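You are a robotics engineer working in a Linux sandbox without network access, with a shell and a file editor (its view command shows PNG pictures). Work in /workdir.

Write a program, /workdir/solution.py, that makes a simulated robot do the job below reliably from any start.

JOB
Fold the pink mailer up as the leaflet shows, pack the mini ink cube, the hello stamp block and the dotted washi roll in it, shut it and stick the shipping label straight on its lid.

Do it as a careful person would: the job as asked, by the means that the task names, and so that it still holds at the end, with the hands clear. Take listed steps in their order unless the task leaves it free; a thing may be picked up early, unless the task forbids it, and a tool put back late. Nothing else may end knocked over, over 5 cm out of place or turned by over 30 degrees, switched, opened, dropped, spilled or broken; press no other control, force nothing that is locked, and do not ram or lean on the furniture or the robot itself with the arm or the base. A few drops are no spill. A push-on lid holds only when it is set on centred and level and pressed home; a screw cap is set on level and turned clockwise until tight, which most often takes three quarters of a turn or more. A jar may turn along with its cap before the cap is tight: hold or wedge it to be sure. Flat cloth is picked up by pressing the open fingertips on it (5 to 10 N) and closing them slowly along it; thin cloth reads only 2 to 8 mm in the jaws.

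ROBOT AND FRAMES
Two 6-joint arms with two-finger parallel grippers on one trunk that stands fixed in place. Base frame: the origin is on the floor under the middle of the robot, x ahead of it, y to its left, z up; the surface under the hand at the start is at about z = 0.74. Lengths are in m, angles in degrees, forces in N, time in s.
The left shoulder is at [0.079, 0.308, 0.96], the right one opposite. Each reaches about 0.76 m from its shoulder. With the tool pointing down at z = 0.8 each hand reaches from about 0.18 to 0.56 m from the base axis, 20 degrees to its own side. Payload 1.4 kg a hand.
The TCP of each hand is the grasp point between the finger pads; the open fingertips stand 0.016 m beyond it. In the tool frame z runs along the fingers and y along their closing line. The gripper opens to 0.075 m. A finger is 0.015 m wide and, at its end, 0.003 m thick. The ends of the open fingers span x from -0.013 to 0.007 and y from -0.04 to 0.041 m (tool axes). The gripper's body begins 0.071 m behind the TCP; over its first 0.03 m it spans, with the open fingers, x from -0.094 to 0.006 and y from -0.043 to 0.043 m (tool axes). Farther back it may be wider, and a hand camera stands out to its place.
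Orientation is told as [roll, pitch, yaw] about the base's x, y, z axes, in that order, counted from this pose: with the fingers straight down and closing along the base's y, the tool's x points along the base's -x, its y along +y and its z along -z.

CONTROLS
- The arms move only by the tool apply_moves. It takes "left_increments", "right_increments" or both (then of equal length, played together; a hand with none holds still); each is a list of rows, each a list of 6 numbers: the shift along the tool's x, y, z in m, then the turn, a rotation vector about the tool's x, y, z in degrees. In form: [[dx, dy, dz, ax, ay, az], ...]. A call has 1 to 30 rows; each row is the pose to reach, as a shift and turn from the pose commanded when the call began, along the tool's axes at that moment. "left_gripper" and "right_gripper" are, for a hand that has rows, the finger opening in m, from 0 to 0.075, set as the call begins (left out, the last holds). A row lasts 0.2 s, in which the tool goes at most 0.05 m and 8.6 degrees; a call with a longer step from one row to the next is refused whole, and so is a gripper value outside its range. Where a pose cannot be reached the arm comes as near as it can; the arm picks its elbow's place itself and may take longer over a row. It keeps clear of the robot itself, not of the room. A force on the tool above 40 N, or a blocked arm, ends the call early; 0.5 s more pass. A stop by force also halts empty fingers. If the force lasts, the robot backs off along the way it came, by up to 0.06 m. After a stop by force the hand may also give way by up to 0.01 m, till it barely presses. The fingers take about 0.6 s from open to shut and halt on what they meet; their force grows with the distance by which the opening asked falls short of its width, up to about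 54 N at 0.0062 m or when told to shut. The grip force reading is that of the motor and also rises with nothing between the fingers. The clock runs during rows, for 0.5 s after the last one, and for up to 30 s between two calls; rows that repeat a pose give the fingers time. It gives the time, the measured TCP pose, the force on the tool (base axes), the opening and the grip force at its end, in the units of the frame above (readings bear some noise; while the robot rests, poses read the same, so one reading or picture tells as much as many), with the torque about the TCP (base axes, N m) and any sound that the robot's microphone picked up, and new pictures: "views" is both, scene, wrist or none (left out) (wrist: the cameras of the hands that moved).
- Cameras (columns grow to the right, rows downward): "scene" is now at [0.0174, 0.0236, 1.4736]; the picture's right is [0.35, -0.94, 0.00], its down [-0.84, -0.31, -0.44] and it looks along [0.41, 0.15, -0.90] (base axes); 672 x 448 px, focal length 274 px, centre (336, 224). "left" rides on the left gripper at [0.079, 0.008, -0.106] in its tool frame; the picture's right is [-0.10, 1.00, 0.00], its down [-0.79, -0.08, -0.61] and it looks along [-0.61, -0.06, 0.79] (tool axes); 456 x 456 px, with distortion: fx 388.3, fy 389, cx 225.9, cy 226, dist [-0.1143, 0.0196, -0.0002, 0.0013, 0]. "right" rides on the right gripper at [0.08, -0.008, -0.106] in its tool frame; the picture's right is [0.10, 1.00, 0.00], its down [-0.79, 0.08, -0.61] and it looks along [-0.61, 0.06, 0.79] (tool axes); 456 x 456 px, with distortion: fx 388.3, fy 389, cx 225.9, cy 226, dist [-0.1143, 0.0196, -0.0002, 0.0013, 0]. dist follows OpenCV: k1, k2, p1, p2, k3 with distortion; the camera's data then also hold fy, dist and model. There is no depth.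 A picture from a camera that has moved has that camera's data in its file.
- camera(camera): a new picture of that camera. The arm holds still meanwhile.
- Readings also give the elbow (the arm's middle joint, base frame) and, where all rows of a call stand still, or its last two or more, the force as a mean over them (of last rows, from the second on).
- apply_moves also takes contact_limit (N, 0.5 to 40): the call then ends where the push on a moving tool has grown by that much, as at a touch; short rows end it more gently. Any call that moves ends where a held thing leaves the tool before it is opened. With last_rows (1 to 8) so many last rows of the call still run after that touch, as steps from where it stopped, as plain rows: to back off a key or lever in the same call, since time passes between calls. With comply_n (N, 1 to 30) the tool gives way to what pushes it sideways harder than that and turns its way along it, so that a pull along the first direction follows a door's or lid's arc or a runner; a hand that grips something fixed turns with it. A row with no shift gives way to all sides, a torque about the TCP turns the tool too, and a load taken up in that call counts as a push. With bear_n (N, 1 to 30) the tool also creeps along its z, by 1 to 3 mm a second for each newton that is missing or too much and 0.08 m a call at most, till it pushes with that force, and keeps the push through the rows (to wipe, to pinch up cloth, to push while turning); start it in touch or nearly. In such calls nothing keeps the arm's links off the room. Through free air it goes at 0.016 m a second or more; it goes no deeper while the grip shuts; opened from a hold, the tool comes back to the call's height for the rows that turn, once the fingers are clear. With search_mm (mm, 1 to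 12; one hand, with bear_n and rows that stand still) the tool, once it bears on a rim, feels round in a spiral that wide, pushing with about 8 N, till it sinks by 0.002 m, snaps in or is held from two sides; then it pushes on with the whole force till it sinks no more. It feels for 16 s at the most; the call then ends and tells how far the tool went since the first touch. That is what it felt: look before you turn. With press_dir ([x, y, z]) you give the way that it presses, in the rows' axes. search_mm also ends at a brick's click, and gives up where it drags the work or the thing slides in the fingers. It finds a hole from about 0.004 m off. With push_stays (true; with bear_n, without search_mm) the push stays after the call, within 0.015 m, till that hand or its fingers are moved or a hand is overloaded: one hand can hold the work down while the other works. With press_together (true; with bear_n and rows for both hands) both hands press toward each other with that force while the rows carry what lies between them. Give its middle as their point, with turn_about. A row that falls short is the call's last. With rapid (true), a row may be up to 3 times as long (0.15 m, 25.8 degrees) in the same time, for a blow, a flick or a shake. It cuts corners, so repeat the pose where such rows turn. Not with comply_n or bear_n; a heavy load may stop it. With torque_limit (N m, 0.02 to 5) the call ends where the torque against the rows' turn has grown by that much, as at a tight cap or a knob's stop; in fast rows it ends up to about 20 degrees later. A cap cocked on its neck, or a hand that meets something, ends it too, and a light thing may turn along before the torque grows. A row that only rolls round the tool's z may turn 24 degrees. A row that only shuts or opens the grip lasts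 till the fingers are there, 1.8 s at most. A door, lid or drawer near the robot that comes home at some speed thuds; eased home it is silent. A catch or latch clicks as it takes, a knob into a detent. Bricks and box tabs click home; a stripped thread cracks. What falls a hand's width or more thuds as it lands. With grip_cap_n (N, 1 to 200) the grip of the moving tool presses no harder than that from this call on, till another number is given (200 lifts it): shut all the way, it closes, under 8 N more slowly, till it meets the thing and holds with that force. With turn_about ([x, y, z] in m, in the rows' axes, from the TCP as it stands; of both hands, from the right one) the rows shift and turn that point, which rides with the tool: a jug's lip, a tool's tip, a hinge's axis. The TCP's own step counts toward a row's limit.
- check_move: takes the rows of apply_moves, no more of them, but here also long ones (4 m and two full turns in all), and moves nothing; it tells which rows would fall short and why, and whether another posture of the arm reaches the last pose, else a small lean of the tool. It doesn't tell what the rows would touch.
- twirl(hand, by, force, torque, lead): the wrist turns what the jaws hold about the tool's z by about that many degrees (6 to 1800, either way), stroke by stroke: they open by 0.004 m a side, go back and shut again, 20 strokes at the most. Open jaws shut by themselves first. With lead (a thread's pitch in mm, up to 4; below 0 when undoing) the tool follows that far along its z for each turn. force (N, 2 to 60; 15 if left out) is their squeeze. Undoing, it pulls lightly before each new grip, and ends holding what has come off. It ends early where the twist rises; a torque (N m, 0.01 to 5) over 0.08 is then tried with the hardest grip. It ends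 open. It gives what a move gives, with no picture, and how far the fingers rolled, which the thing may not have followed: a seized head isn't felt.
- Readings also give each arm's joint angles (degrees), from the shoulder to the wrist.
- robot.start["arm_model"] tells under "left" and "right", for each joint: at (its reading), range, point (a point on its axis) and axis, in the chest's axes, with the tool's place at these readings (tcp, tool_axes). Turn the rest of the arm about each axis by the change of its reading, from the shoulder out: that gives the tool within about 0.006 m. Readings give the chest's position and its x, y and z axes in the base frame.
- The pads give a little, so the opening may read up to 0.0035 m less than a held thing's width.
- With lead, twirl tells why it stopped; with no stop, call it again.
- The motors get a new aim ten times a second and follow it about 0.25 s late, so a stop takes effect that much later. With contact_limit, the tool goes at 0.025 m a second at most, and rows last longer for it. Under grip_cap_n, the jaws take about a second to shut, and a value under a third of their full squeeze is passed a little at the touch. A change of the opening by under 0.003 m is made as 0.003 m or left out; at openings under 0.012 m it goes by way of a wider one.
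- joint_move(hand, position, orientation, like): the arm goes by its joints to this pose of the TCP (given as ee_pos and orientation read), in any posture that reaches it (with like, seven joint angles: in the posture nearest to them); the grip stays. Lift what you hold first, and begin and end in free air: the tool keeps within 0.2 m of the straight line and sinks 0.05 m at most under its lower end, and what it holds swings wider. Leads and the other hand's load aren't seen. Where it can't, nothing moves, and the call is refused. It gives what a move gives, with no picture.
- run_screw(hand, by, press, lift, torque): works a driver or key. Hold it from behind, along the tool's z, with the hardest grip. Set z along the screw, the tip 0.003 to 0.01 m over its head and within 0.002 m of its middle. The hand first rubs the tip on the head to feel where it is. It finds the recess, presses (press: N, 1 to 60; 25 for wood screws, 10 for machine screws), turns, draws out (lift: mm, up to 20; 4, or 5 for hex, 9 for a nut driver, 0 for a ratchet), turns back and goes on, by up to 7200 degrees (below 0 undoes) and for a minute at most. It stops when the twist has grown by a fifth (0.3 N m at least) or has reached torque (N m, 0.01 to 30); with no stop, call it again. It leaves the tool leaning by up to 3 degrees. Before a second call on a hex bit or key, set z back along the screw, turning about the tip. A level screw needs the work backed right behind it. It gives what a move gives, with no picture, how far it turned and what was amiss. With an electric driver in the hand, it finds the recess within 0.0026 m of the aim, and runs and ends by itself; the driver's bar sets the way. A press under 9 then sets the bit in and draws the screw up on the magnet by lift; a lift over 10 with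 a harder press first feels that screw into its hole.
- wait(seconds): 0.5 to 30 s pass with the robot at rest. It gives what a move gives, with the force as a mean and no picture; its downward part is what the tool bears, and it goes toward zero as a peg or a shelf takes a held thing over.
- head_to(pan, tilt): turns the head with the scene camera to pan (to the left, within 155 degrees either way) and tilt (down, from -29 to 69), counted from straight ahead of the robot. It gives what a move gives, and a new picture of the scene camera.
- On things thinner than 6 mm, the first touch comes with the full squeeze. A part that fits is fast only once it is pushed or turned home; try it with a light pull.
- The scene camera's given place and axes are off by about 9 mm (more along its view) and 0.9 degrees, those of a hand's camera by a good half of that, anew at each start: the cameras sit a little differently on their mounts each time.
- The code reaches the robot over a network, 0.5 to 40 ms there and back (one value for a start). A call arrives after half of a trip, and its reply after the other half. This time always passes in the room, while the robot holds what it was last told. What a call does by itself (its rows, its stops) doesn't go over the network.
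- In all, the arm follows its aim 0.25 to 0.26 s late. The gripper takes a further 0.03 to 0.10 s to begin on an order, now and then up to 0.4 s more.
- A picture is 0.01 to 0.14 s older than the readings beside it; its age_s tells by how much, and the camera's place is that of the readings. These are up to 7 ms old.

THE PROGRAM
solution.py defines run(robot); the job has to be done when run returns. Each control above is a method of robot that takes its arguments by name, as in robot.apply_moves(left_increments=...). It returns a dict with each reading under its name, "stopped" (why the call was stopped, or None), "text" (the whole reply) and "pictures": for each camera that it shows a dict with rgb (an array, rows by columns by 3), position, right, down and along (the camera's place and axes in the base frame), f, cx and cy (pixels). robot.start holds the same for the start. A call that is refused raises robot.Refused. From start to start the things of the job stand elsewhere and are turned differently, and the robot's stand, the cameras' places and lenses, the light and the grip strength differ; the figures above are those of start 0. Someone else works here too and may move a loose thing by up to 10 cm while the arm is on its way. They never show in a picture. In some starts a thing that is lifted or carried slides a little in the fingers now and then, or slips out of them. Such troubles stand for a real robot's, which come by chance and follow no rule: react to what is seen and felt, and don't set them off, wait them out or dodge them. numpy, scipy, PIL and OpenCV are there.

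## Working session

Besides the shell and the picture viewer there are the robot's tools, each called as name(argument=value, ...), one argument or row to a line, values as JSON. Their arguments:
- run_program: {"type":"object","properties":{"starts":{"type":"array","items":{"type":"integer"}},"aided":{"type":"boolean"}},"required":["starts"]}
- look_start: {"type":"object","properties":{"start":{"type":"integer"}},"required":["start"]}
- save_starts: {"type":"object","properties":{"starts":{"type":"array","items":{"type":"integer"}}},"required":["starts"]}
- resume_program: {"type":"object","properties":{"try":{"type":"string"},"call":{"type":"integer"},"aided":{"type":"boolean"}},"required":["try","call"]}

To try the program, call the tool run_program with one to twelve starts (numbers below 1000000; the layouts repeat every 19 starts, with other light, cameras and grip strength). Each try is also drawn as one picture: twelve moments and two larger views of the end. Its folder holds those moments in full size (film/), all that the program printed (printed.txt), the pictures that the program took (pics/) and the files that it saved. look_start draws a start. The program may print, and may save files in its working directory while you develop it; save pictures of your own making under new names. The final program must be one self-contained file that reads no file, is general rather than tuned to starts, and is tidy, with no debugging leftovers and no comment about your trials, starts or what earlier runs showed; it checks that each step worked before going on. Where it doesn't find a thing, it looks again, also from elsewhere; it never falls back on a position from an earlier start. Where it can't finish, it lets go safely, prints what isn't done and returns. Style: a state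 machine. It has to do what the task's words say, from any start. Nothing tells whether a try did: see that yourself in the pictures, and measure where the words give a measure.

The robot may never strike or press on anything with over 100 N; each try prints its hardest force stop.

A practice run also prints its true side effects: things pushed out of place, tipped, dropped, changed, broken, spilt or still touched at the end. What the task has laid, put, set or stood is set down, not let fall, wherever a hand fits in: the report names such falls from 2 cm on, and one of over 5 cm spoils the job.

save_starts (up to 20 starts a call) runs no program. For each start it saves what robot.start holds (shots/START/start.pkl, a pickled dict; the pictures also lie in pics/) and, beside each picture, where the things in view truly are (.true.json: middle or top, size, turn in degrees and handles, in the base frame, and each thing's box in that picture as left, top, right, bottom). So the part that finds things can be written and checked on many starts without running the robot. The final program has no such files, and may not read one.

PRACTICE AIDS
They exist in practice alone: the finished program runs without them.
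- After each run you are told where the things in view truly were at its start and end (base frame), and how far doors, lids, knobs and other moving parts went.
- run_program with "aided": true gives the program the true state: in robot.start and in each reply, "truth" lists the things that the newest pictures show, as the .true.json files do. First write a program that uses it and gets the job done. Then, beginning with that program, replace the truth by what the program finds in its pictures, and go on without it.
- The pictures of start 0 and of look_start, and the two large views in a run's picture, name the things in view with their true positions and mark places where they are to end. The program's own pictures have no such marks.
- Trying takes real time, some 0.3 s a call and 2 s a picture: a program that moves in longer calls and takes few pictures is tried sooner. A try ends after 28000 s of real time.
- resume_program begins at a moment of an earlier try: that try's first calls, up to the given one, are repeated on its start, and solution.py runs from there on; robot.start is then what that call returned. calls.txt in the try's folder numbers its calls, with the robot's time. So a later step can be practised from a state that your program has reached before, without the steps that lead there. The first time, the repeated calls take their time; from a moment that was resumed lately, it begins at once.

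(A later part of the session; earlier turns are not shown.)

```bash
cd /workdir && wc -l src/*.py && cat src/60_job.py
```

```text
   233 src/10_geometry.py
   121 src/20_mailer.py
   182 src/30_vision.py
   108 src/35_things.py
   246 src/40_tracker.py
   225 src/50_motion.py
   221 src/55_hand.py
   358 src/58_strokes.py
   562 src/60_job.py
  2256 total
# ---------------------------------------------------------------------------------------------
# Sliding the blank to where both hands can work on it

BLANK_MIDDLE = frame((38, 0, 0))
FINGER_SPOTS = np.array([(-28, 204, 0), (-28, -204, 0), (-76, 135, 0), (214, 76, 0)])  # where fingers touch the mat
NEAREST_SPOTS = lattice([-170], (-140, 140), [0])  # how near the robot the hands come
FARTHEST_SPOTS = lattice([250], (-215, 215), [130])  # how far the wrists swing out behind the mailer


def work_place(room, angles):
    """Where the mailer should lie with such folds. That is where it lies now, if it does well enough there."""
    bulk = np.vstack([card_points(folded(np.eye(4), angles), ["flap"])[::3], FARTHEST_SPOTS])
    fingers = FINGER_SPOTS[:3 if angles.get("back", 0) > 10 else 4] * (1, SIDE[leading_hand(room)], 1)
    _, mat_y, mat_yaw = plan_of(room.mat)

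    def worth(plans):
        x, y, yaw = plans.T
        ahead, aside, up = place(inverse(room.mat), spread_out(bulk, plans)).T
        middle = place(inverse(room.label.pose), spread_out(BLANK_MIDDLE[None, :3, 3], plans))[:, 0]
        lacks = [np.minimum(ahead - LEAFLET_SLOPE * up - LEAFLET_FOOT, 250 - np.abs(aside)).max(axis=0) + 14,
                 (np.abs(place(inverse(room.mat), spread_out(fingers, plans))[..., :2]) - MAT).max(axis=(1, 2)) + 10,
                 250 - norm(middle - np.clip(middle, *np.transpose(FEEDER))),
                 (178 - spread_out(NEAREST_SPOTS, plans)[..., 0].min(axis=1)) / 2]
        return -(4 * np.maximum(lacks, 0).sum(axis=0) + 0.6 * np.abs(x - 355) + 2 * np.abs(wrap(yaw - mat_yaw / 4))
                 + 0.2 * np.abs(y - mat_y - 10) + 0.5 * np.maximum(np.abs(y) - 70, 0))

    now = plan_of(room.tracker.box)
    best = best_plan(worth, vec(350, 0, mat_yaw / 4), 160, 4, 0, 1)
    return lying(*(now if np.diff(worth(np.array([now, best])))[0] < 18 else best))


def leading_hand(room):
    """The hand that begins the folding: the left one, unless the mat lies far to the right."""
    return "left" if room.mat[1, 3] > -110 else "right"


def in_slot(slot, camera_side, tilt, y=76.7, z=0.8):
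    """One tip of the open fingers in a slot of the floor, the other a little above the card."""
    finger = 30 * slot * (1 if camera_side else -1)
    return stance((0, slot * y, z + 6 * sin(tilt)), camera_side, (tilt, camera_side + 180), (6, 90 * slot), at=(0, finger, 0))


def drag(room, goal):
    """Takes the blank along by a slot, as far towards the goal as one hand can."""
    body, tracker = room.body, room.tracker
    stops = [tracker.box @ BLANK_MIDDLE, goal @ BLANK_MIDDLE]
    if apart(*stops)[1] > 25:
        stops[1:1] = [frame(stops[1][:3, 3] + (-12, 8, 0), stop[:3, :3]) for stop in stops]
    path = [stop @ inverse(BLANK_MIDDLE) for stop in stops[:1] + in_steps({"blank": stops}, 25, 12)["blank"]]
    reached, hand, hook = 1, None, None
    for name in sorted(HANDS, key=lambda name: -SIDE[name] * goal[1, 3]):
        points = room.obstacles(name)
        points = points[points[:, 2] > 6]
        for tilt, camera_side, slot in itertools.product((0, 9, 18), (180, 0), (SIDE[name], -SIDE[name])):
            pose = in_slot(slot, camera_side, tilt, z=8)
            count = len(list(itertools.takewhile(lambda stop: room.allows(name, [stop @ pose], 60, points, 8), path)))
            if count > reached:
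                reached, hand, hook = count, name, functools.partial(in_slot, slot, camera_side, tilt)
    require(hand, "no hand can take the mailer along")
    for _ in range(2):
        room.travel(hand, tracker.box @ hook(81, 25), 60)
        room.look([hand])
        if apart(body.goal(hand), tracker.box @ hook(81, 25))[0] < 8:
            break
    body.move(hand, tracker.box @ hook(81, 6), speed=40)
    body.settle(hand)
    body.move(hand, tracker.box @ hook(81, 2), push=-1.5 * EZ)
    inward = unit((tracker.box @ (hook(70) - hook(80)))[:3, 3])
    body.move(hand, tracker.box @ hook(64, 1), speed=10, push=0.7 * inward - EZ)
    aim = end = path[reached - 1]
    body.move(hand, *(stop @ hook() for stop in path[:reached]), speed=45)
    tracker.put_box(*plan_of(end), 20, 15)
    for _ in range(4):
        room.look([hand])
        lag = plan_of(end) - plan_of(tracker.box)
        lag[2] = wrap(lag[2])
        if not 1 < norm(lag / (4, 4, 1.5)) < 18:
            break
        aim = blend(tracker.box, end, 0.9) @ inverse(tracker.box) @ aim
        body.move(hand, aim @ hook(), speed=25)
    body.move(hand, shifted(body.goal(hand), 30 * EZ))


# ---------------------------------------------------------------------------------------------
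# Carrying the things to pack

GRIP_ON_ITEMS = 14.0
LEANS = (10, -12, 35, -28)


def gap_for(item):
    return 2 * item.half[1] + 18


def is_packed(item, box):
    return (np.abs(place(inverse(box), item.pose[:3, 3])[:2]) < (42, 66)).all()


def in_the_way(item, spot, box):
    """Whether an item at a spot lies where the card or the hands pass low during the folding."""
    local = np.abs(place(inverse(box), spot)[:2] - [(-20, 0), (100, 0)])
    return norm(np.maximum(local - [(70, 240), (215, 212)], 0)).min() < item.radius


def grasps(room, hand, item, pose, leans, points):
    """The grasps, as (side, lean), with which a hand can take or leave an item that has a pose."""
    sides = sorted(range(0, 360, item.symmetry), key=lambda side: abs(wrap(plan_of(pose)[2] + side)))
    for lean, side in itertools.product(leans, sides):
        grasp = pose @ item.grasp(side, lean)
        if room.allows(hand, [shifted(grasp, 4 * EZ), shifted(grasp, 40 * EZ)], gap_for(item), points, 8):
            yield side, lean


def can_carry(room, hand, item, stops, points):
    return room.allows(hand, in_steps({hand: stops}, 40, 20)[hand], 2 * item.half[1], points, 8)


def hand_beside(box, spot):
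    return "left" if place(inverse(box), spot)[1] > 0 else "right"


def way_into_box(box, hand, item):
    """The hand's poses that bring a held item from beside the mailer to just above its place in it."""
    x, y, _ = item.berth[:3, 3]
    stops = [(x - 6, 175 * SIDE[hand], 28), (x - 6, 125 * SIDE[hand], 70), (x - 6, y, 70), (x - 2, y, 26), (x, y, 23),
             (x, y, CARD + 4)]
    return [box @ frame(stop) @ item.grasp(0, item.lean) for stop in stops]


def packing_grasp(room, hand, item, pose, box, points):
    """A grasp with which an item that has this pose can go straight into the mailer, or None."""
    for grasp in grasps(room, hand, item, pose, [item.lean], points):
        if can_carry(room, hand, item, [shifted(pose @ item.grasp(*grasp), 28 * EZ), way_into_box(box, hand, item)[0]], points):
            return grasp
    return None


def parking(room, item, box, for_folding):
    """A hand, a grasp and a free pose to which they can bring an item, best one fit to pack it from."""
    others = [thing for thing in room.items if thing is not item]
    card = card_points(room.tracker.panels())
    spots = [spot for spot in place(room.mat, lattice(range(-170, 171, 20), range(-372, 373, 12), [0]))
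             if not (for_folding and in_the_way(item, spot + 8 * unit(box[:3, 3] - spot), box))
             and norm(card - spot).min() > item.radius + 15
             and all(norm(spot - thing.pose[:3, 3]) > item.radius + thing.radius + 22 for thing in others)]
    spots.sort(key=lambda spot: norm(spot - item.pose[:3, 3]) + 2 * max(0, 400 - spot[0]))
    points = {hand: room.obstacles(hand, item) for hand in HANDS}
    picks = {hand: list(grasps(room, hand, item, item.pose, LEANS, points[hand])) for hand in HANDS}
    for packable, spot, yaw in itertools.product((True, False), spots[:120:3], (0, -45, 45, 90)[:1 + item.symmetry // 60]):
        pose, hand = lying(*spot[:2], yaw), hand_beside(box, spot)
        if not picks[hand] or packable and not packing_grasp(room, hand, item, pose, box, points[hand]):
            continue
        for (side, lean), pick in itertools.product(grasps(room, hand, item, pose, LEANS, points[hand]), picks[hand]):
            stops = [shifted(stop, 25 * EZ) for stop in (item.pose @ item.grasp(*pick), pose @ item.grasp(side, lean))]
            if pick[1] == lean and apart(*stops)[1] < 120 and can_carry(room, hand, item, stops, points[hand]):
                return hand, pick, pose @ lying(0, 0, side - pick[0])
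    raise Trouble(f"there is no way to put the {item.name} aside")


def pick(room, hand, item, grasp):
    """Takes hold of an item, after looking once more where it is."""
    body = room.body
    planned = item.pose @ item.grasp(*grasp)
    room.travel(hand, shifted(planned, 36 * EZ), OPEN)
    require(room.sees(item, body.view(hand)), f"the {item.name} is not where it was")
    pose = min((item.pose @ item.grasp(side, grasp[1]) for side in range(0, 360, item.symmetry)),
               key=lambda pose: apart(pose, planned)[1])
    if item.symmetry < 90:
        pose[:3, :3] = planned[:3, :3]
    require((np.array(apart(pose, planned)) < (14, 12)).all(), f"the {item.name} has been moved")
    body.move(hand, shifted(pose, 22 * EZ), gap=gap_for(item))
    body.move(hand, pose, speed=40)
    body.settle(hand)
    body.grip(hand, 0, grip_cap_n=GRIP_ON_ITEMS)
    room.load = hand, item
    carry(room, shifted(pose, 8 * EZ))


def carry(room, *poses, speed=70.0):
    hand, item = room.load
    for pose in poses:
        room.body.move(hand, pose, speed=speed)
        require(abs(room.body.gap(hand) - 2 * item.half[1]) < 6, f"the {item.name} is not in the fingers")


def put_down(room, rise):
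    """Lowers the held item the last 4 mm, until it stands, and leaves it."""
    (hand, item), body = room.load, room.body
    body.settle(hand)
    pose = shifted(body.goal(hand), -4 * EZ)
    body.move(hand, pose, speed=20, push=-1.5 * EZ)
    body.move(hand, pose)
    body.grip(hand, 2 * item.half[1] + 7)
    room.load = None
    body.move(hand, shifted(pose, 22 * EZ), speed=40)
    body.move(hand, shifted(pose, rise))
    body.arms[hand].in_step = False


def put_aside(room, item, box, for_folding):
    hand, grasp, pose = parking(room, item, box, for_folding)
    pick(room, hand, item, grasp)
    start, end = room.body.goal(hand), pose @ item.grasp(*grasp)
    line = np.linspace(item.pose[:3, 3], pose[:3, 3], 20)
    crowded = any(norm(line - thing.pose[:3, 3]).min() < 85 for thing in room.items if thing is not item)
    rise = 25 if crowded else 9
    carry(room, shifted(start, (rise - 8) * EZ), shifted(end, rise * EZ), shifted(end, 4 * EZ))
    put_down(room, 40 * EZ)
    item.pose = pose
    require(room.sees(item, room.body.view(hand)), f"the {item.name} is not where it was put")


# ---------------------------------------------------------------------------------------------
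# The label. It is pinched by the end that overhangs its feeder and then stands out flat from the fingers.

LABEL_FREE = 58.0
LABEL_PLACE = vec(0, -20, 56)  # its middle on the shut lid


def label_grip(point, camera_side, heading, pitch=50, gap=0):
    """Fingers pointing ahead and down, one above the other, the camera to the left (1) or right (-1)."""
    z, x = vec(*polar(heading), 0), camera_side * vec(*polar(heading + 90), 0)
    return frame(point, turn(pitch * EY) @ np.array([x, cross(z, x), z]).T) @ frame((0, -camera_side * gap / 2, 0))


def laying(style, slope, up=0, back=0, gap=0):
    """The hand's pose when the label's far end is on the lid and the rest slopes up to the fingers."""
    return label_grip(LABEL_PLACE + (38 - LABEL_FREE * cos(slope) - back, 0, LABEL_FREE * sin(slope) + up), *style, gap=gap)


# ---------------------------------------------------------------------------------------------
# The state machine. Each state does one step, checks it and names the next state.

class Job:
    TRIES = 4

    def __init__(self, robot):
        self.robot, self.tracker = robot, Tracker()
        self.body = Body(robot, self.tracker)
        self.room = Room(self.body)
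        self.hands = {name: Hand(name, self.room) for name in HANDS}
        self.worker, self.helper = self.hands.values()
        self.state, self.failures = "survey", 0
        self.label_style = None

    def swap_roles(self):
        self.worker, self.helper = self.helper, self.worker

    def angle(self, crease):
        return self.tracker.angles[crease]

    def measure(self, **bent):
        """Looks at the creases just worked; those that exist twice are meant on the worker's side."""
        names = [name.replace("_", " ") for name in bent]
        self.room.look(bent={name if name in CREASES else f"{self.worker.name} {name}": angle
                             for name, angle in zip(names, bent.values())})

    def park(self):
        for name, hand in self.hands.items():
            hand.let_go()
            self.room.travel(name, PARKED[name], OPEN)

    # -- getting ready

    def survey(self):
        room, tracker = self.room, self.tracker
        self.body.swing(PARKED)
        self.body.note(self.robot.head_to(pan=(0, -25, 25)[self.failures % 3], tilt=64))
        view = self.body.view("scene")
        room.mat = find_mat(view, tracker.evidence(view, "green"))
        require(room.mat is not None, "the mat is not in sight")
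        room.furnish()
        tracker.find_box(view, plan_of(room.mat), 240, 180)
        tracker.loosen(30, 3)
        tracker.update([view])
        require(tracker.agreement() > 0.6, "the mailer is not in sight")
        for thing in (room.label, *room.items):
            if not room.sees(thing, view):
                room.search(thing)
            room.furnish()
        return "calibrate"

    def calibrate(self):
        """Learns the arms' and the cameras' errors by looking at the blank's corners from many sides."""
        room, tracker = self.room, self.tracker
        corners = [(x, s * y, 0) for x, y in ((-100, 85), (-54, 120), (54, 120), (104, 90), (200, 72)) for s in (1, -1)]
        self.park()
        for hand in HANDS:
            handy = vec(330, tracker.box[1, 3] + 100 * SIDE[hand], 0)
            targets = sorted(place(tracker.box, corners), key=lambda corner: norm(corner - handy))[:3]
            views = []
            for count, bearing in enumerate(((180, -15, 180, 260), (100, 0, 0, 225), (60, 25, 130, 215), (150, 25, 110, 225),
                                             (200, 30, 90, 215), (235, 5, 90, 205), (170, -5, 180, 195), (90, 22, 90, 235))):
                sights = (room.vantage(hand, targets[(count + k) % 3], *bearing) for k in range(3))
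                views += itertools.islice(filter(None, sights), 1)
            require(len(views) >= 4, f"the {hand} camera cannot get near the mailer")
            tips = find_fingertips(views)
            require(tips is not None, f"the {hand} camera does not show its fingertips")
            tracker.fit_fingertips(views[0], tips)
            tracker.update(views, (60, 40, 25, 12, 7, 4, 3))
            require(tracker.agreement() > 0.7, f"the {hand} camera's pictures do not agree")
            room.travel(hand, PARKED[hand], OPEN)
        view = room.look([])[0]
        room.mat = find_mat(view, tracker.evidence(view, "green"))
        for thing in (room.label, *room.items):
            room.sees(thing, view)
        room.furnish()
        return "make_room"

    def make_room(self):
        room = self.room
        box = work_place(room, {})
        for item in sorted(room.items, key=lambda item: -norm(item.pose[:3, 3] - box[:3, 3])):
            if in_the_way(item, item.pose[:3, 3], box):
                room.search(item)
                put_aside(room, item, box, for_folding=True)
                return "make_room"
        if self.worker.name != leading_hand(room):
            self.swap_roles()
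        return "square_up"

    def square_up(self):
        for _ in range(4):
            goal = work_place(self.room, self.tracker.angles)
            if max(apart(goal, self.tracker.box)) < 1:
                return "raise_lid" if self.angle("back") < 22 else "stand_ear"
            self.park()
            drag(self.room, goal)
            self.park()
            self.room.look([])
        raise Trouble("the mailer does not come to lie square")

    # -- folding the tray

    def raise_lid(self):
        hold_floor(self.helper)
        if self.angle("back") < 10:
            pry_lid(self.worker, (5.5, 6.5, 5, 7.5)[self.failures])
            self.measure(back=17)
            require(self.angle("back") >= 10, "the lid did not come off the mat")
        swing_lid(self.worker, 78)
        self.measure(back=33)
        require(self.angle("back") >= 22, "the back wall does not stay up")
        return "square_up"

    def stand_ear(self):
        hold_floor(self.helper)
        if self.worker.angle("front ear") < 12:
            pry_front_ear(self.worker, (4.5, 6, 5, 7)[self.failures])
            self.measure(front_ear=30)
            require(self.worker.angle("front ear") >= 12, "the front ear did not come off the mat")
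        else:
            self.worker.approach(at_flat_ear(30, 62))
        stand_front_ear(self.worker)
        self.measure(front_ear=88)
        require(self.worker.angle("front ear") > 68, "the front ear does not stand")
        return "lift_front"

    def lift_front(self):
        hold_floor(self.helper)
        lift_front_wall(self.worker)
        self.measure(front=38)
        require(self.angle("front") > 24, "the front wall does not stay up")
        return "stand_back"

    def stand_back(self):
        self.worker.stand_by()
        hold_side_flap(self.helper)
        bend_back_wall_over(self.worker, 149 + self.failures, 9 + 2 * self.failures)
        self.measure(back=88)
        require(self.angle("back") > 84 - 2 * self.failures, "the back wall does not stand")
        return "first_back_ear"

    def first_back_ear(self):
        hold_side_flap(self.helper)
        tuck_back_ear(self.worker, 157)
        self.measure(back=75, back_ear=92)
        require(self.worker.angle("back ear") > 78, "a back ear does not stay in")
        if self.angle("back") < 85:
            swing_lid(self.worker, 97)
            self.measure(back=88)
        return "stand_front"

    def stand_front(self):
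        hold_side_wall(self.worker)
        raise_front_wall(self.helper)
        self.tracker.expect("front", 89, 1.5)
        return "side_wall"

    def side_wall(self):
        hand = self.worker
        hold_front_wall(self.helper)
        if hand.angle("outer") > 25:
            regain_side_wall(hand)
        else:
            if hand.angle("top") < 12:
                curl_side_flap(hand, (5, 6, 4.5, 7)[self.failures])
                self.measure(top=28)
                require(hand.angle("top") >= 12, "the side flap did not come off the mat")
            raise_side_wall(hand)
        roll_side_wall(hand)
        shape = LOCKED_SIDE if self.body.clicked else SPRUNG_SIDE
        for crease, angle in shape.items():
            self.tracker.expect(f"{hand.name} {crease}", angle, 4)
        self.measure(outer=shape["outer"])
        require(hand.angle("outer") > 80, "the side wall did not lock")
        self.tracker.lock({f"{hand.name} {crease}": angle for crease, angle in LOCKED_SIDE.items()})
        self.tracker.lock({"front": 89.5, "back": 89.5})
        return "pack" if self.helper.angle("outer") > 80 else "change_sides"

    def change_sides(self):
        self.helper.stand_by()
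        self.swap_roles()
        return "other_ears"

    def other_ears(self):
        hold_front_wall(self.helper)
        if self.worker.angle("back ear") < 78:
            tuck_back_ear(self.worker, 150 + 4 * self.failures)
            self.measure(back_ear=92)
        if self.worker.angle("front ear") < 78:
            tuck_front_ear(self.worker, 154 + 3 * self.failures)
            self.measure(front_ear=92)
        require(min(self.worker.angle("back ear"), self.worker.angle("front ear")) >= 78, "an ear does not stay in")
        return "side_wall"

    # -- packing

    def pack(self):
        room = self.room
        self.park()
        view = room.look([])[0]
        for item in room.items:
            if not room.sees(item, view) and not is_packed(item, self.tracker.box):
                room.search(item)
        loose = [item for item in room.items if not is_packed(item, self.tracker.box)]
        if not loose:
            return "wing"
        item, box = loose[0], self.tracker.box
        hand = hand_beside(box, item.pose[:3, 3])
        grasp = packing_grasp(room, hand, item, item.pose, box, room.obstacles(hand, item))
        if not grasp:
            put_aside(room, item, box, for_folding=False)
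            return "pack"
        pick(room, hand, item, grasp)
        carry(room, shifted(self.body.goal(hand), 20 * EZ), *way_into_box(box, hand, item)[:2])
        room.look([hand])
        carry(room, *way_into_box(self.tracker.box, hand, item)[2:], speed=50)
        put_down(room, self.tracker.box[:3, :3] @ (-8, 0, 75))
        item.pose = self.tracker.box @ item.berth
        return "pack"

    # -- shutting

    def wing(self):
        self.worker.stand_by()
        hold_front_wall(self.helper)
        fold_wing(self.worker)
        self.measure(wing=91)
        require(self.worker.angle("wing") > 78, "a wing does not stay folded")
        if self.helper.angle("wing") > 70:
            return "tuck_flap"
        self.swap_roles()
        return "wing"

    def tuck_flap(self):
        hold_front_wall(self.helper)
        fold_tuck_flap(self.worker)
        self.measure(flap=45)
        require(self.angle("flap") > 30, "the tuck flap does not stay folded")
        return "shut"

    def shut(self):
        hold_wall_top(self.helper)
        steer_lid(self.worker)
        self.tracker.expect("flap", 90, 2)
        self.measure(lid=90)
        require(self.angle("lid") > 86, "the lid does not stay shut")
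        return "take_label"

    # -- labelling

    def take_label(self):
        room, body, label = self.room, self.body, self.room.label
        name = "left" if label.pose[1, 3] > self.tracker.box[1, 3] else "right"
        self.worker, self.helper = self.hands[name], self.hands[OTHER[name]]
        self.worker.let_go()
        self.helper.stand_by()
        points = room.obstacles(name, label)

        def pose(x, up, style):
            return label.pose @ label_grip((x, 0, label.height + up), *style)

        styles = [(side * SIDE[name], heading * side * SIDE[name]) for heading in (10, 0, 20, -10, -20, -35, -48) for side in (1, -1)]
        style = next((style for style in styles if room.allows(
            name, [pose(-40, 30, style), pose(-32, 4, style), pose(-10, 80, style),
                   self.tracker.box @ laying(style, 53, 25), self.tracker.box @ laying(style, 10, 4, 20)], 10, points, 6)), None)
        require(style, "the label is out of reach")
        self.label_style = style
        room.travel(name, pose(-45, 35, style), 30)
        require(room.sees(label, body.view(name)), "the label is not on its feeder")
        body.move(name, pose(-40, 20, style), pose(-32, 0, style))
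        body.settle(name)
        body.move(name, pose(-19, -1, style), pose(-19, 6, style), speed=20)
        body.move(name, pose(-21, 3, style), gap=16)
        body.move(name, pose(-23, 2, style), gap=0, grip_cap_n=15)
        body.grip(name, 0)
        body.move(name, *(pose(x, up, style) for x, up in ((-20, 15), (-10, 35), (-5, 55), (-10, 80))), speed=30)
        return "lay_label"

    def lay_label(self):
        body, name, style = self.body, self.worker.name, self.label_style
        body.move(name, self.tracker.box @ laying(style, 53, 50), self.tracker.box @ laying(style, 53, 14), speed=80)
        body.settle(name)
        self.room.look()
        box = self.tracker.box
        body.move(name, box @ laying(style, 53, 4), speed=30)
        body.settle(name)
        body.move(name, *(box @ laying(style, slope) for slope in (48, 35, 20, 10)), speed=30)
        body.move(name, box @ laying(style, 10, gap=10), gap=10)
        body.move(name, box @ laying(style, 10, 0, 22, 10), box @ laying(style, 10, 30, 40, 10), speed=30)
        body.arms[name].in_step = False
        return "press_label"

    def press_label(self):
        hand = self.worker

        def pose(x, y, up):
            return stance((LABEL_PLACE + (x, y, up)) * (1, SIDE[hand.name], 1), 180, (18, 90))

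        hand.approach(pose(31, 0, 25))
        for x, y in itertools.product(np.linspace(32, -32, 6), (0, 17, -17)):
            hand.stroke([pose(x, y, 6), pose(x, y, 0), pose(x, y, 0), pose(x, y, 0), pose(x, y, 0), pose(x, y, 6)],
                        np.outer((0, -1, -7, -7, 0, 0), EZ))
        hand.by(0, 0, 40)
        self.room.look()
        return "finish"

    def finish(self):
        self.park()
        print("The mailer is folded, packed, shut and labelled.")

    # -- when a step fails

    def recover(self):
        pass

    def step(self):
        try:
            self.state, self.failures = getattr(self, self.state)(), 0
        except Trouble as trouble:
            print(f"{self.state}: {trouble}")
            self.failures += 1
            if self.failures == self.TRIES:
                self.state = None
            self.recover()


def run(robot):
    job = Job(robot)
    while job.state:
        job.step()
```

```bash
cd /workdir && cat src/58_strokes.py
```

```text
# ---------------------------------------------------------------------------------------------
# Holding the mailer still

def hold_floor(hand):
    press_on(hand, "floor", stance((0, 42, CARD), 90, (35, 90), at=(6, 0, 0)), 56, 24)


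def hold_side_wall(hand):
    press_on(hand, "side wall", stance((-10, 110, CARD), 100, (36, 100), at=(6, 0, 0)), 40, 26)


def hold_side_flap(hand):
    press_on(hand, "side flap", stance((-12, 172, CARD), 125, (38, 125), at=(6, 0, 0)), 30, 18)


def hold_wall_top(hand):
    press_on(hand, "wall top", stance((-15, 80, 56.5), 180, (45, 90)), 0, 20)


def press_on(hand, part, pose, gap, force):
    if hand.holds != part:
        hand.approach(shifted(pose, 22 * EZ), gap)
        hand.go(shifted(pose, 5 * EZ), speed=40)
        hand.settle()
        hand.holds = part
        hand.go(pose, speed=20, push=-2 * EZ)
        hand.go(pose, push=-force * EZ)


def on_front_wall(z):
    return stance((-HALF_DEPTH, 45, z), 90, (42, 90), at=(6, 0, 0))


def hold_front_wall(hand):
    if hand.holds != "pinch":
        hand.approach(on_front_wall(80), 34)
        hand.go(on_front_wall(33))
        hand.settle()
        pinch_wall(hand)


def pinch_wall(hand):
    hand.holds = "pinch"
    hand.pinch(30)
    require(0.5 < hand.gap() < 9, "the front wall is not in the fingers")
    hand.go(hand.here(), push=-14 * EZ)


# ---------------------------------------------------------------------------------------------
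# Folding. A crease keeps a good half of its greatest bend, so most are bent well past their place.
# Card that lies flat is first raised by friction, with a fingertip pressed against its edge.

def polar(angle):
    return vec(cos(angle), sin(angle))


def pry_lid(hand, force):
    """Raises the lid and the back wall a little by the tuck flap's side edge."""
    def pose(angle, out=0, up=0):
        point = (HALF_DEPTH + 163 * cos(angle), 67.4 + out, 163 * sin(angle) + up)
        return stance(point, 180, (max(25, angle), 180), (6, 90), at=(6, 30, 0))

    def push(angle, inward, onward):
        return -onward * sin(angle), -inward, onward * cos(angle)

    hand.approach(pose(0, 8, 20), 60)
    hand.go(pose(0, 7, 1), speed=40)
    hand.go(pose(0, 3), speed=20, push=push(0, 1, -2.5))
    hand.go(pose(0), push=push(0, force, -2.5))
    up, down = range(4, 49, 4), range(44, 19, -4)
    hand.go(*map(pose, up), push=[push(angle, force, 1) for angle in up])
    hand.dwell(1.5)
    hand.go(*map(pose, down), pose(20, 10), push=[push(angle, force * (angle - 20) / 28, 0) for angle in down])
    hand.go(pose(20, 20, 40))


def behind_lid(angle, radius=168, y=52, off=0):
    lean, depth, towards = between(angle, (8, 56, 9, 117), (22, 56, 9, 130), (35, 56, 8, 128), (60, 55, 5, 102),
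                                   (85, 54, 1, 88), (125, 40, 0, 86))
    return stance(on("lid", (HALF_DEPTH + radius, y, -depth - off), back=angle), 180, (lean, towards), at=(6, 0, 0))


def get_behind_lid(hand):
    """Slips the shut fingers under the raised tuck flap. Returns the back wall's angle that they are at."""
    angle = max(8.0, hand.tracker.angles["back"] - 8)
    hand.approach(shifted(behind_lid(angle), vec(0, 32, 6)))
    hand.go(shifted(behind_lid(angle), 22 * EY), behind_lid(angle))
    return angle


def swing_lid(hand, top):
    """Swings the back wall up to an angle and lets it spring back."""
    start = get_behind_lid(hand)
    hand.go(*map(behind_lid, np.linspace(start, top, 10)), speed=70)
    hand.go(*map(behind_lid, np.linspace(top, max(start, top / 3), 6)), speed=90)
    hand.by(0, 35, 10)


def bend_back_wall_over(hand, top, force):
    def near_crease(angle):
        return behind_lid(angle, 44, 40, max(0, 140 - angle) / 2)

    hand.go(*map(behind_lid, np.linspace(get_behind_lid(hand), 135, 12)), speed=70)
    hand.go(near_crease(135))
    hand.go(near_crease(top), speed=20, push=(-0.4 * force * sin(top), 0, force * cos(top)))
    hand.dwell(8)
    hand.go(*map(near_crease, range(140, 109, -10)))
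    hand.by(16, 0, 0)
    hand.by(0, 110, 0)


def bend_far(hand, pose, push, start, end, way_in):
    """Leads a small panel from one angle to another, holds it there and lets it spring back."""
    hand.approach(shifted(pose(start - 20), way_in))
    hand.go(shifted(pose(start - 20), 18 * EY), pose(start - 20))
    angles = np.linspace(start - 10, end, int((end - start) / 10) + 2)
    hand.go(*map(pose, angles), push=[push(angle) for angle in angles])
    hand.dwell(8)
    hand.go(*map(pose, range(140, 9, -10)), shifted(pose(0), way_in), speed=80)


def tuck_back_ear(hand, end):
    back = hand.tracker.angles["back"]

    def pose(ear):
        lean, towards, height, sag = between(
            ear, (0, 42, 83, 10, 0), (22, 48, 84, 10, 0), (45, 50, 85, 12, 0), (68, 55, 90, 17, 0), (85, 60, 102, 22, 0),
            (92, 54, 135, 27, 0), (105, 45, 155, 27, 0), (130, 45, 164, 26, 6), (160, 45, 173, 25, 8))
        point = on("left back ear", (HALF_DEPTH + height, EAR_HINGE + 38, -6), back=back - sag, left_back_ear=ear)
        return stance(point, 170, (lean, towards))

    bend_far(hand, pose, lambda ear: (*(-1.2 * polar(ear)), 0), hand.angle("back ear"), end, (0, 35, 30))


def tuck_front_ear(hand, end):
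    def pose(ear):
        camera_side, lean, towards, height = between(
            ear, (-20, 98, 36, 108, 12), (60, 106, 42, 110, 12), (85, 108, 43, 104, 14), (120, 94, 46, 90, 16),
            (160, 88, 50, 76, 20))
        point = (-HALF_DEPTH - height, EAR_HINGE + 38, -3 - 4 * abs(sin(ear)))
        return stance(on("left front ear", point, front=89, left_front_ear=ear), camera_side, (lean, towards))

    bend_far(hand, pose, lambda ear: (*(1.2 * polar(-ear)), 0), hand.angle("front ear") - 2, end, (0, 25, 40))


def fold_wing(hand):
    def pose(wing):
        lean, towards = between(wing, (0, 52, 82), (50, 56, 84), (90, 58, 105), (120, 58, 135), (160, 58, 165))
        sway = 6 * cos(wing) * np.clip(wing / 15, 0, 1)
        point = on("left wing", (LID_HINGE + 47, WING_HINGE + 37, -6), back=90, lid=sway, left_wing=wing)
        return stance(point, 170, (lean, towards))

    bend_far(hand, pose, lambda wing: (*(-2.2 * (wing > 0) * polar(wing)), 0), hand.angle("wing") - 5, 160, (-5, 40, 10))


def at_flat_ear(angle, radius=47, up=0, tilt=-2):
    return stance((-72, EAR_HINGE + radius * cos(angle), radius * sin(angle) + up), 180, (tilt, 90), at=(0, -1.8, 0))


def pry_front_ear(hand, force):
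    hand.approach(at_flat_ear(0, 56, 30))
    hand.go(at_flat_ear(0, 55, 10))
    hand.go(at_flat_ear(0, 54, 1), speed=40)
    hand.go(at_flat_ear(0, 50), speed=20, push=(0, -1, -2.5))
    hand.go(at_flat_ear(0), push=(0, -force, -2.5))
    angles = range(10, 71, 10)
    pushes = [(0, *(0.5 * polar(a + 90) - np.interp(a, (30, 70), (force, 2)) * polar(a))) for a in angles]
    hand.stroke(map(at_flat_ear, angles), pushes, 42)
    hand.go(at_flat_ear(60, 60), at_flat_ear(30, 62))


def stand_front_ear(hand):
    hand.go(*(at_flat_ear(*spot, tilt=15) for spot in ((5, 52), (5, 42), (25, 34))),
            *(at_flat_ear(angle, 32, tilt=10) for angle in range(45, 151, 15)), push=(0, -0.5, 0))
    hand.dwell(8)
    hand.go(*(at_flat_ear(angle, 32, tilt=10) for angle in range(135, 59, -15)))
    hand.by(0, 5, 35)


def lift_front_wall(hand):
    """Bends the front wall up, using its standing ear as a handle."""
    def pose(front, up=0):
        point = on("left front ear", (-82, 120, CARD / 2), front=front, left_front_ear=90)
        return stance(point + up * EZ, 180, (front / 4, 0), at=(0, 0, -6))

    start = hand.tracker.angles["front"]
    hand.approach(pose(start, 30), 34)
    hand.go(pose(start))
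    hand.settle()
    hand.holds = "pinch"
    hand.pinch(6)
    angles = np.linspace(start + 3, 92, 18)
    hand.stroke(map(pose, angles), [5 * vec(sin(angle + 42), 0, cos(angle + 42)) for angle in angles], 30)
    hand.dwell(3)
    hand.stroke(map(pose, (82, 72, 62)), np.zeros((3, 3)), 40)
    hand.let_go()


def raise_front_wall(hand):
    """Pushes the half raised front wall upright with one finger and takes hold of it."""
    def pose(front):
        x, y, z = on("front", (-104.3, 45, 0), front=front)
        return stance((x, y, max(z - 20, 6)), 90, (42, 90), at=(6, -28, 0))

    angles = np.linspace(hand.tracker.angles["front"], 90, 8)
    hand.approach(shifted(pose(angles[0]), vec(-9, 0, 45)), 56)
    hand.go(shifted(pose(angles[0]), vec(-9, 0, 0)))
    hand.stroke(map(pose, angles), [(3, 0, 2 * cos(angle)) for angle in angles], 40)
    hand.go(shifted(on_front_wall(22), vec(16, 0, 9)), gap=32, push=(2, 0, 0), speed=25)
    hand.go(shifted(on_front_wall(22), vec(4, 0, 8)), gap=10, speed=25)
    hand.go(on_front_wall(22), speed=30)
    pinch_wall(hand)


def on_side_flap(outer, top, inner, reach):
    """y and z of a point on the back of the side flap's last panel."""
    return (vec(HALF_WIDTH, CARD / 2) + WALL * polar(outer) + (INNER_HINGE - TOP_HINGE) * polar(outer + top)
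            + reach * polar(outer + top + inner) + 1.8 * polar(outer + top + inner - 90))


def at_side_flap(spot, tilt=-2, gap=0):
    """The fingertip that is nearer the middle at (y, z)."""
    lean = np.interp(spot[0], (120, 165), (22, 0))
    return stance((-28, *spot), 180, (lean, 180), (tilt, 90), at=(6, -gap / 2 - 1, 0))


def curl_side_flap(hand, force):
    """Raises the side flap's end, after easing its creases out of the way they lay."""
    def seat(push):
        hand.go(at_side_flap((202, 4)), at_side_flap((200, 1)), speed=50)
        hand.go(at_side_flap((196, 0.5)), speed=20, push=(0, -1, -2.5))
        hand.go(at_side_flap((195, 0.5)), push=(0, -push, -2.5))

    def pose(angle, radius=57):
        return at_side_flap(vec(138, 0.3) + radius * polar(angle))

    hand.approach(at_side_flap((204, 40)))
    hand.go(at_side_flap((204, 10)))
    seat(force - 1)
    hand.go(pose(13), speed=20, push=(0, 1 - force, 0))
    hand.go(*[pose(13, 58)] * 5, pose(13, 64), push=[(0, -push, 0) for push in (2, 1.3, 0.8, 0.4, 0, 0)])
    seat(force)
    angles = range(5, 76, 5)
    pushes = [(0, *(0.5 * polar(min(a, 42) + 90) - np.interp(a, (30, 60, 75), (force + 1, 4, 2.5)) * polar(min(a, 42))))
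              for a in angles]
    hand.stroke(map(pose, angles), pushes)
    hand.go(at_side_flap((175, 45)), at_side_flap((202, 40)))


def raise_side_wall(hand):
    """Stands the outer wall up and brings the rest of the flap over its top."""
    hand.travel(at_side_flap((202, 40)))
    hand.go(at_side_flap((200, 12), 6))
    for gap, stages in ((0, ((0, 30, 5), (0, 38, 8), (3, 42, 10), (10, 48, 11), (20, 50, 11), (30, 50, 11), (40, 52, 11))),
                        (16, ((50, 54, 12),)), (33, ((60, 58, 12),)), (50, ((70, 62, 13), (78, 66, 13), (84, 72, 13)))):
        poses, pushes = [], []
        for outer, top, inner in stages:
            tilt, slope = np.interp(outer, (0, 10, 40, 80), (6, 10, 10, 22)), outer + top + inner
            tip, edge = on_side_flap(outer, top, inner, 31), on_side_flap(outer, top, inner, 52)
            poses.append(at_side_flap(tip if slope > 101 - tilt else edge - 21 * polar(101 - tilt), tilt, gap))
            lever = (tip if slope > 91 else edge) - (HALF_WIDTH, CARD / 2)
            pushes.append((0, *force_for(lever, lever - WALL * polar(outer), (80, 65))))
        hand.stroke(poses, pushes, 45, gap=gap)


def force_for(first_lever, second_lever, moments):
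    """The force in a plane that has given moments about two creases."""
    return np.linalg.solve([(-lever[1], lever[0]) for lever in (first_lever, second_lever)], moments)


def regain_side_wall(hand):
    """Stands up a side wall that has sprung open again, with the outer finger."""
    def pose(outer, out=0):
        spot = vec(HALF_WIDTH, 0) + 46 * polar(outer) + (2 + out) * polar(outer - 90)
        return stance((-28, *spot), 180, (22, 180), (40 - outer / 5, 90), at=(6, 28, 0))

    hand.approach(shifted(pose(45, 8), 45 * EZ), 56)
    hand.go(pose(45, 8), *map(pose, range(48, 89, 8)), speed=40, push=(0, -1.5, 0))


def roll_side_wall(hand):
    """Leads the inner wall down over the ears while the outer finger keeps the outer wall up. Then the fingers
    bear down on both and cant slowly, so that the tab drops as it comes over the slot."""
    def go(top, inner, gap, reach, tilts, lift):
        if not hand.body.clicked and hand.astray() < 16:
            poses = [at_side_flap(on_side_flap(89, top, inner, reach), tilt, gap) for tilt in np.atleast_1d(tilts)]
            hand.go(*poses, push=(0, 0.5, lift), gap=gap, grip_cap_n=45)

    hand.body.clicked = False
    for stage in ((74, 18, 43, 31, 20, -2), (80, 35, 39, 31, 10, -3), (85, 52, 35, 33, 1, -3), (90, 62, 31, 36, -2, -2)):
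        go(*stage)
    for gap in (13, 12, 14):
        go(90, 70, 25, 38, -2, -1)
        go(90, 84, gap, 39, -1, 1.5)
        go(90, 90, gap, 44, np.linspace(-1, -10, 12), -6)
        go(90, 90, gap, 45, np.linspace(-10, -1, 12), -7)
    hand.go(hand.here())
    hand.go(hand.here(), gap=max(30, hand.gap()), grip_cap_n=200)
    hand.by(0, 0, 65)
    hand.body.arms[hand.name].in_step = False


def fold_tuck_flap(hand):
    def pose(flap, out=0):
        bent = folded(np.eye(4), {"back": 90, "lid": -flap / 5.5, "flap": flap})["flap"]
        upright = folded(np.eye(4), {"back": 90})["flap"]
        return bent @ inverse(upright) @ stance((HALF_DEPTH, 46 + out, 168), 90, (50, 90), at=(6, 0, 0))

    start = max(0.0, hand.tracker.angles["flap"])
    hand.approach(pose(start, 55), 40)
    hand.go(pose(start))
    hand.settle()
    hand.holds = "pinch"
    hand.pinch(25)
    hand.go(*map(pose, np.linspace(start, 83, 17)))
    hand.dwell(6)
    hand.go(*map(pose, range(80, 44, -5)))
    hand.go(hand.here(), gap=36)
    hand.holds = None
    hand.go(pose(45, 55))
    hand.body.arms[hand.name].in_step = False


def over_lid(point, lean, finger):
    return stance(point, 90, (28, 90), (lean, 180), at=(6, finger, 0))


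def steer_lid(hand):
    """Brings the lid down with the fingers apart: one tip bends the flap in behind the front wall, the other
    bears on the lid."""
    poses, pushes, gap = [], [], 36
    for lid, flap, *moments in ((0, 48, 0, 0), (2, 55, 40, 20), (5, 65, 100, 70), (7, 80, 130, 130), (7, 98, 120, 150),
                                (15, 98, 170, 150), (25, 98, 170, 150), (35, 100, 170, 150), (45, 104, 170, 150),
                                (50, 108, 170, 155), (56, 108, 170, 160), (62, 108, 170, 160), (68, 108, 170, 160),
                                (74, 105, 170, 150)):
        point = on("flap", (FLAP_HINGE + 27, 0, 0), back=90, lid=lid, flap=flap)
        poses.append(over_lid(point, np.interp(lid, (20, 60), (22, 38)), -gap / 2))
        hinges = [on("lid", (x, 0, CARD / 2), back=90, lid=lid) for x in (LID_HINGE, FLAP_HINGE)]
        forward, up = force_for(*((point - hinge)[::2] for hinge in hinges), moments)
        pushes.append((forward, 0, up))
    hand.approach(shifted(poses[0], vec(0, 90, 25)), gap)
    hand.go(shifted(poses[0], vec(6, 0, 14)))
    hand.settle()
    hand.stroke(poses, pushes, 35)
    radius = norm(place(hand.here(), (6, gap / 2, 0)) - hinges[0])

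    def on_lid(lid, finger):
        return over_lid(on("lid", (LID_HINGE + radius, 0, 0), back=90, lid=lid), 15, finger)

    hand.go(on_lid(76, gap / 2), push=-3 * EZ)
    hand.go(on_lid(76, 26), gap=52, push=-3 * EZ)
    for lid, force in ((83, 4), (90, 4), (90, 8), (90, 14)):
        hand.go(on_lid(lid, 26), push=-force * EZ, speed=30)
    hand.dwell(5)
    hand.go(hand.here())
    hand.by(0, 0, 40)
```

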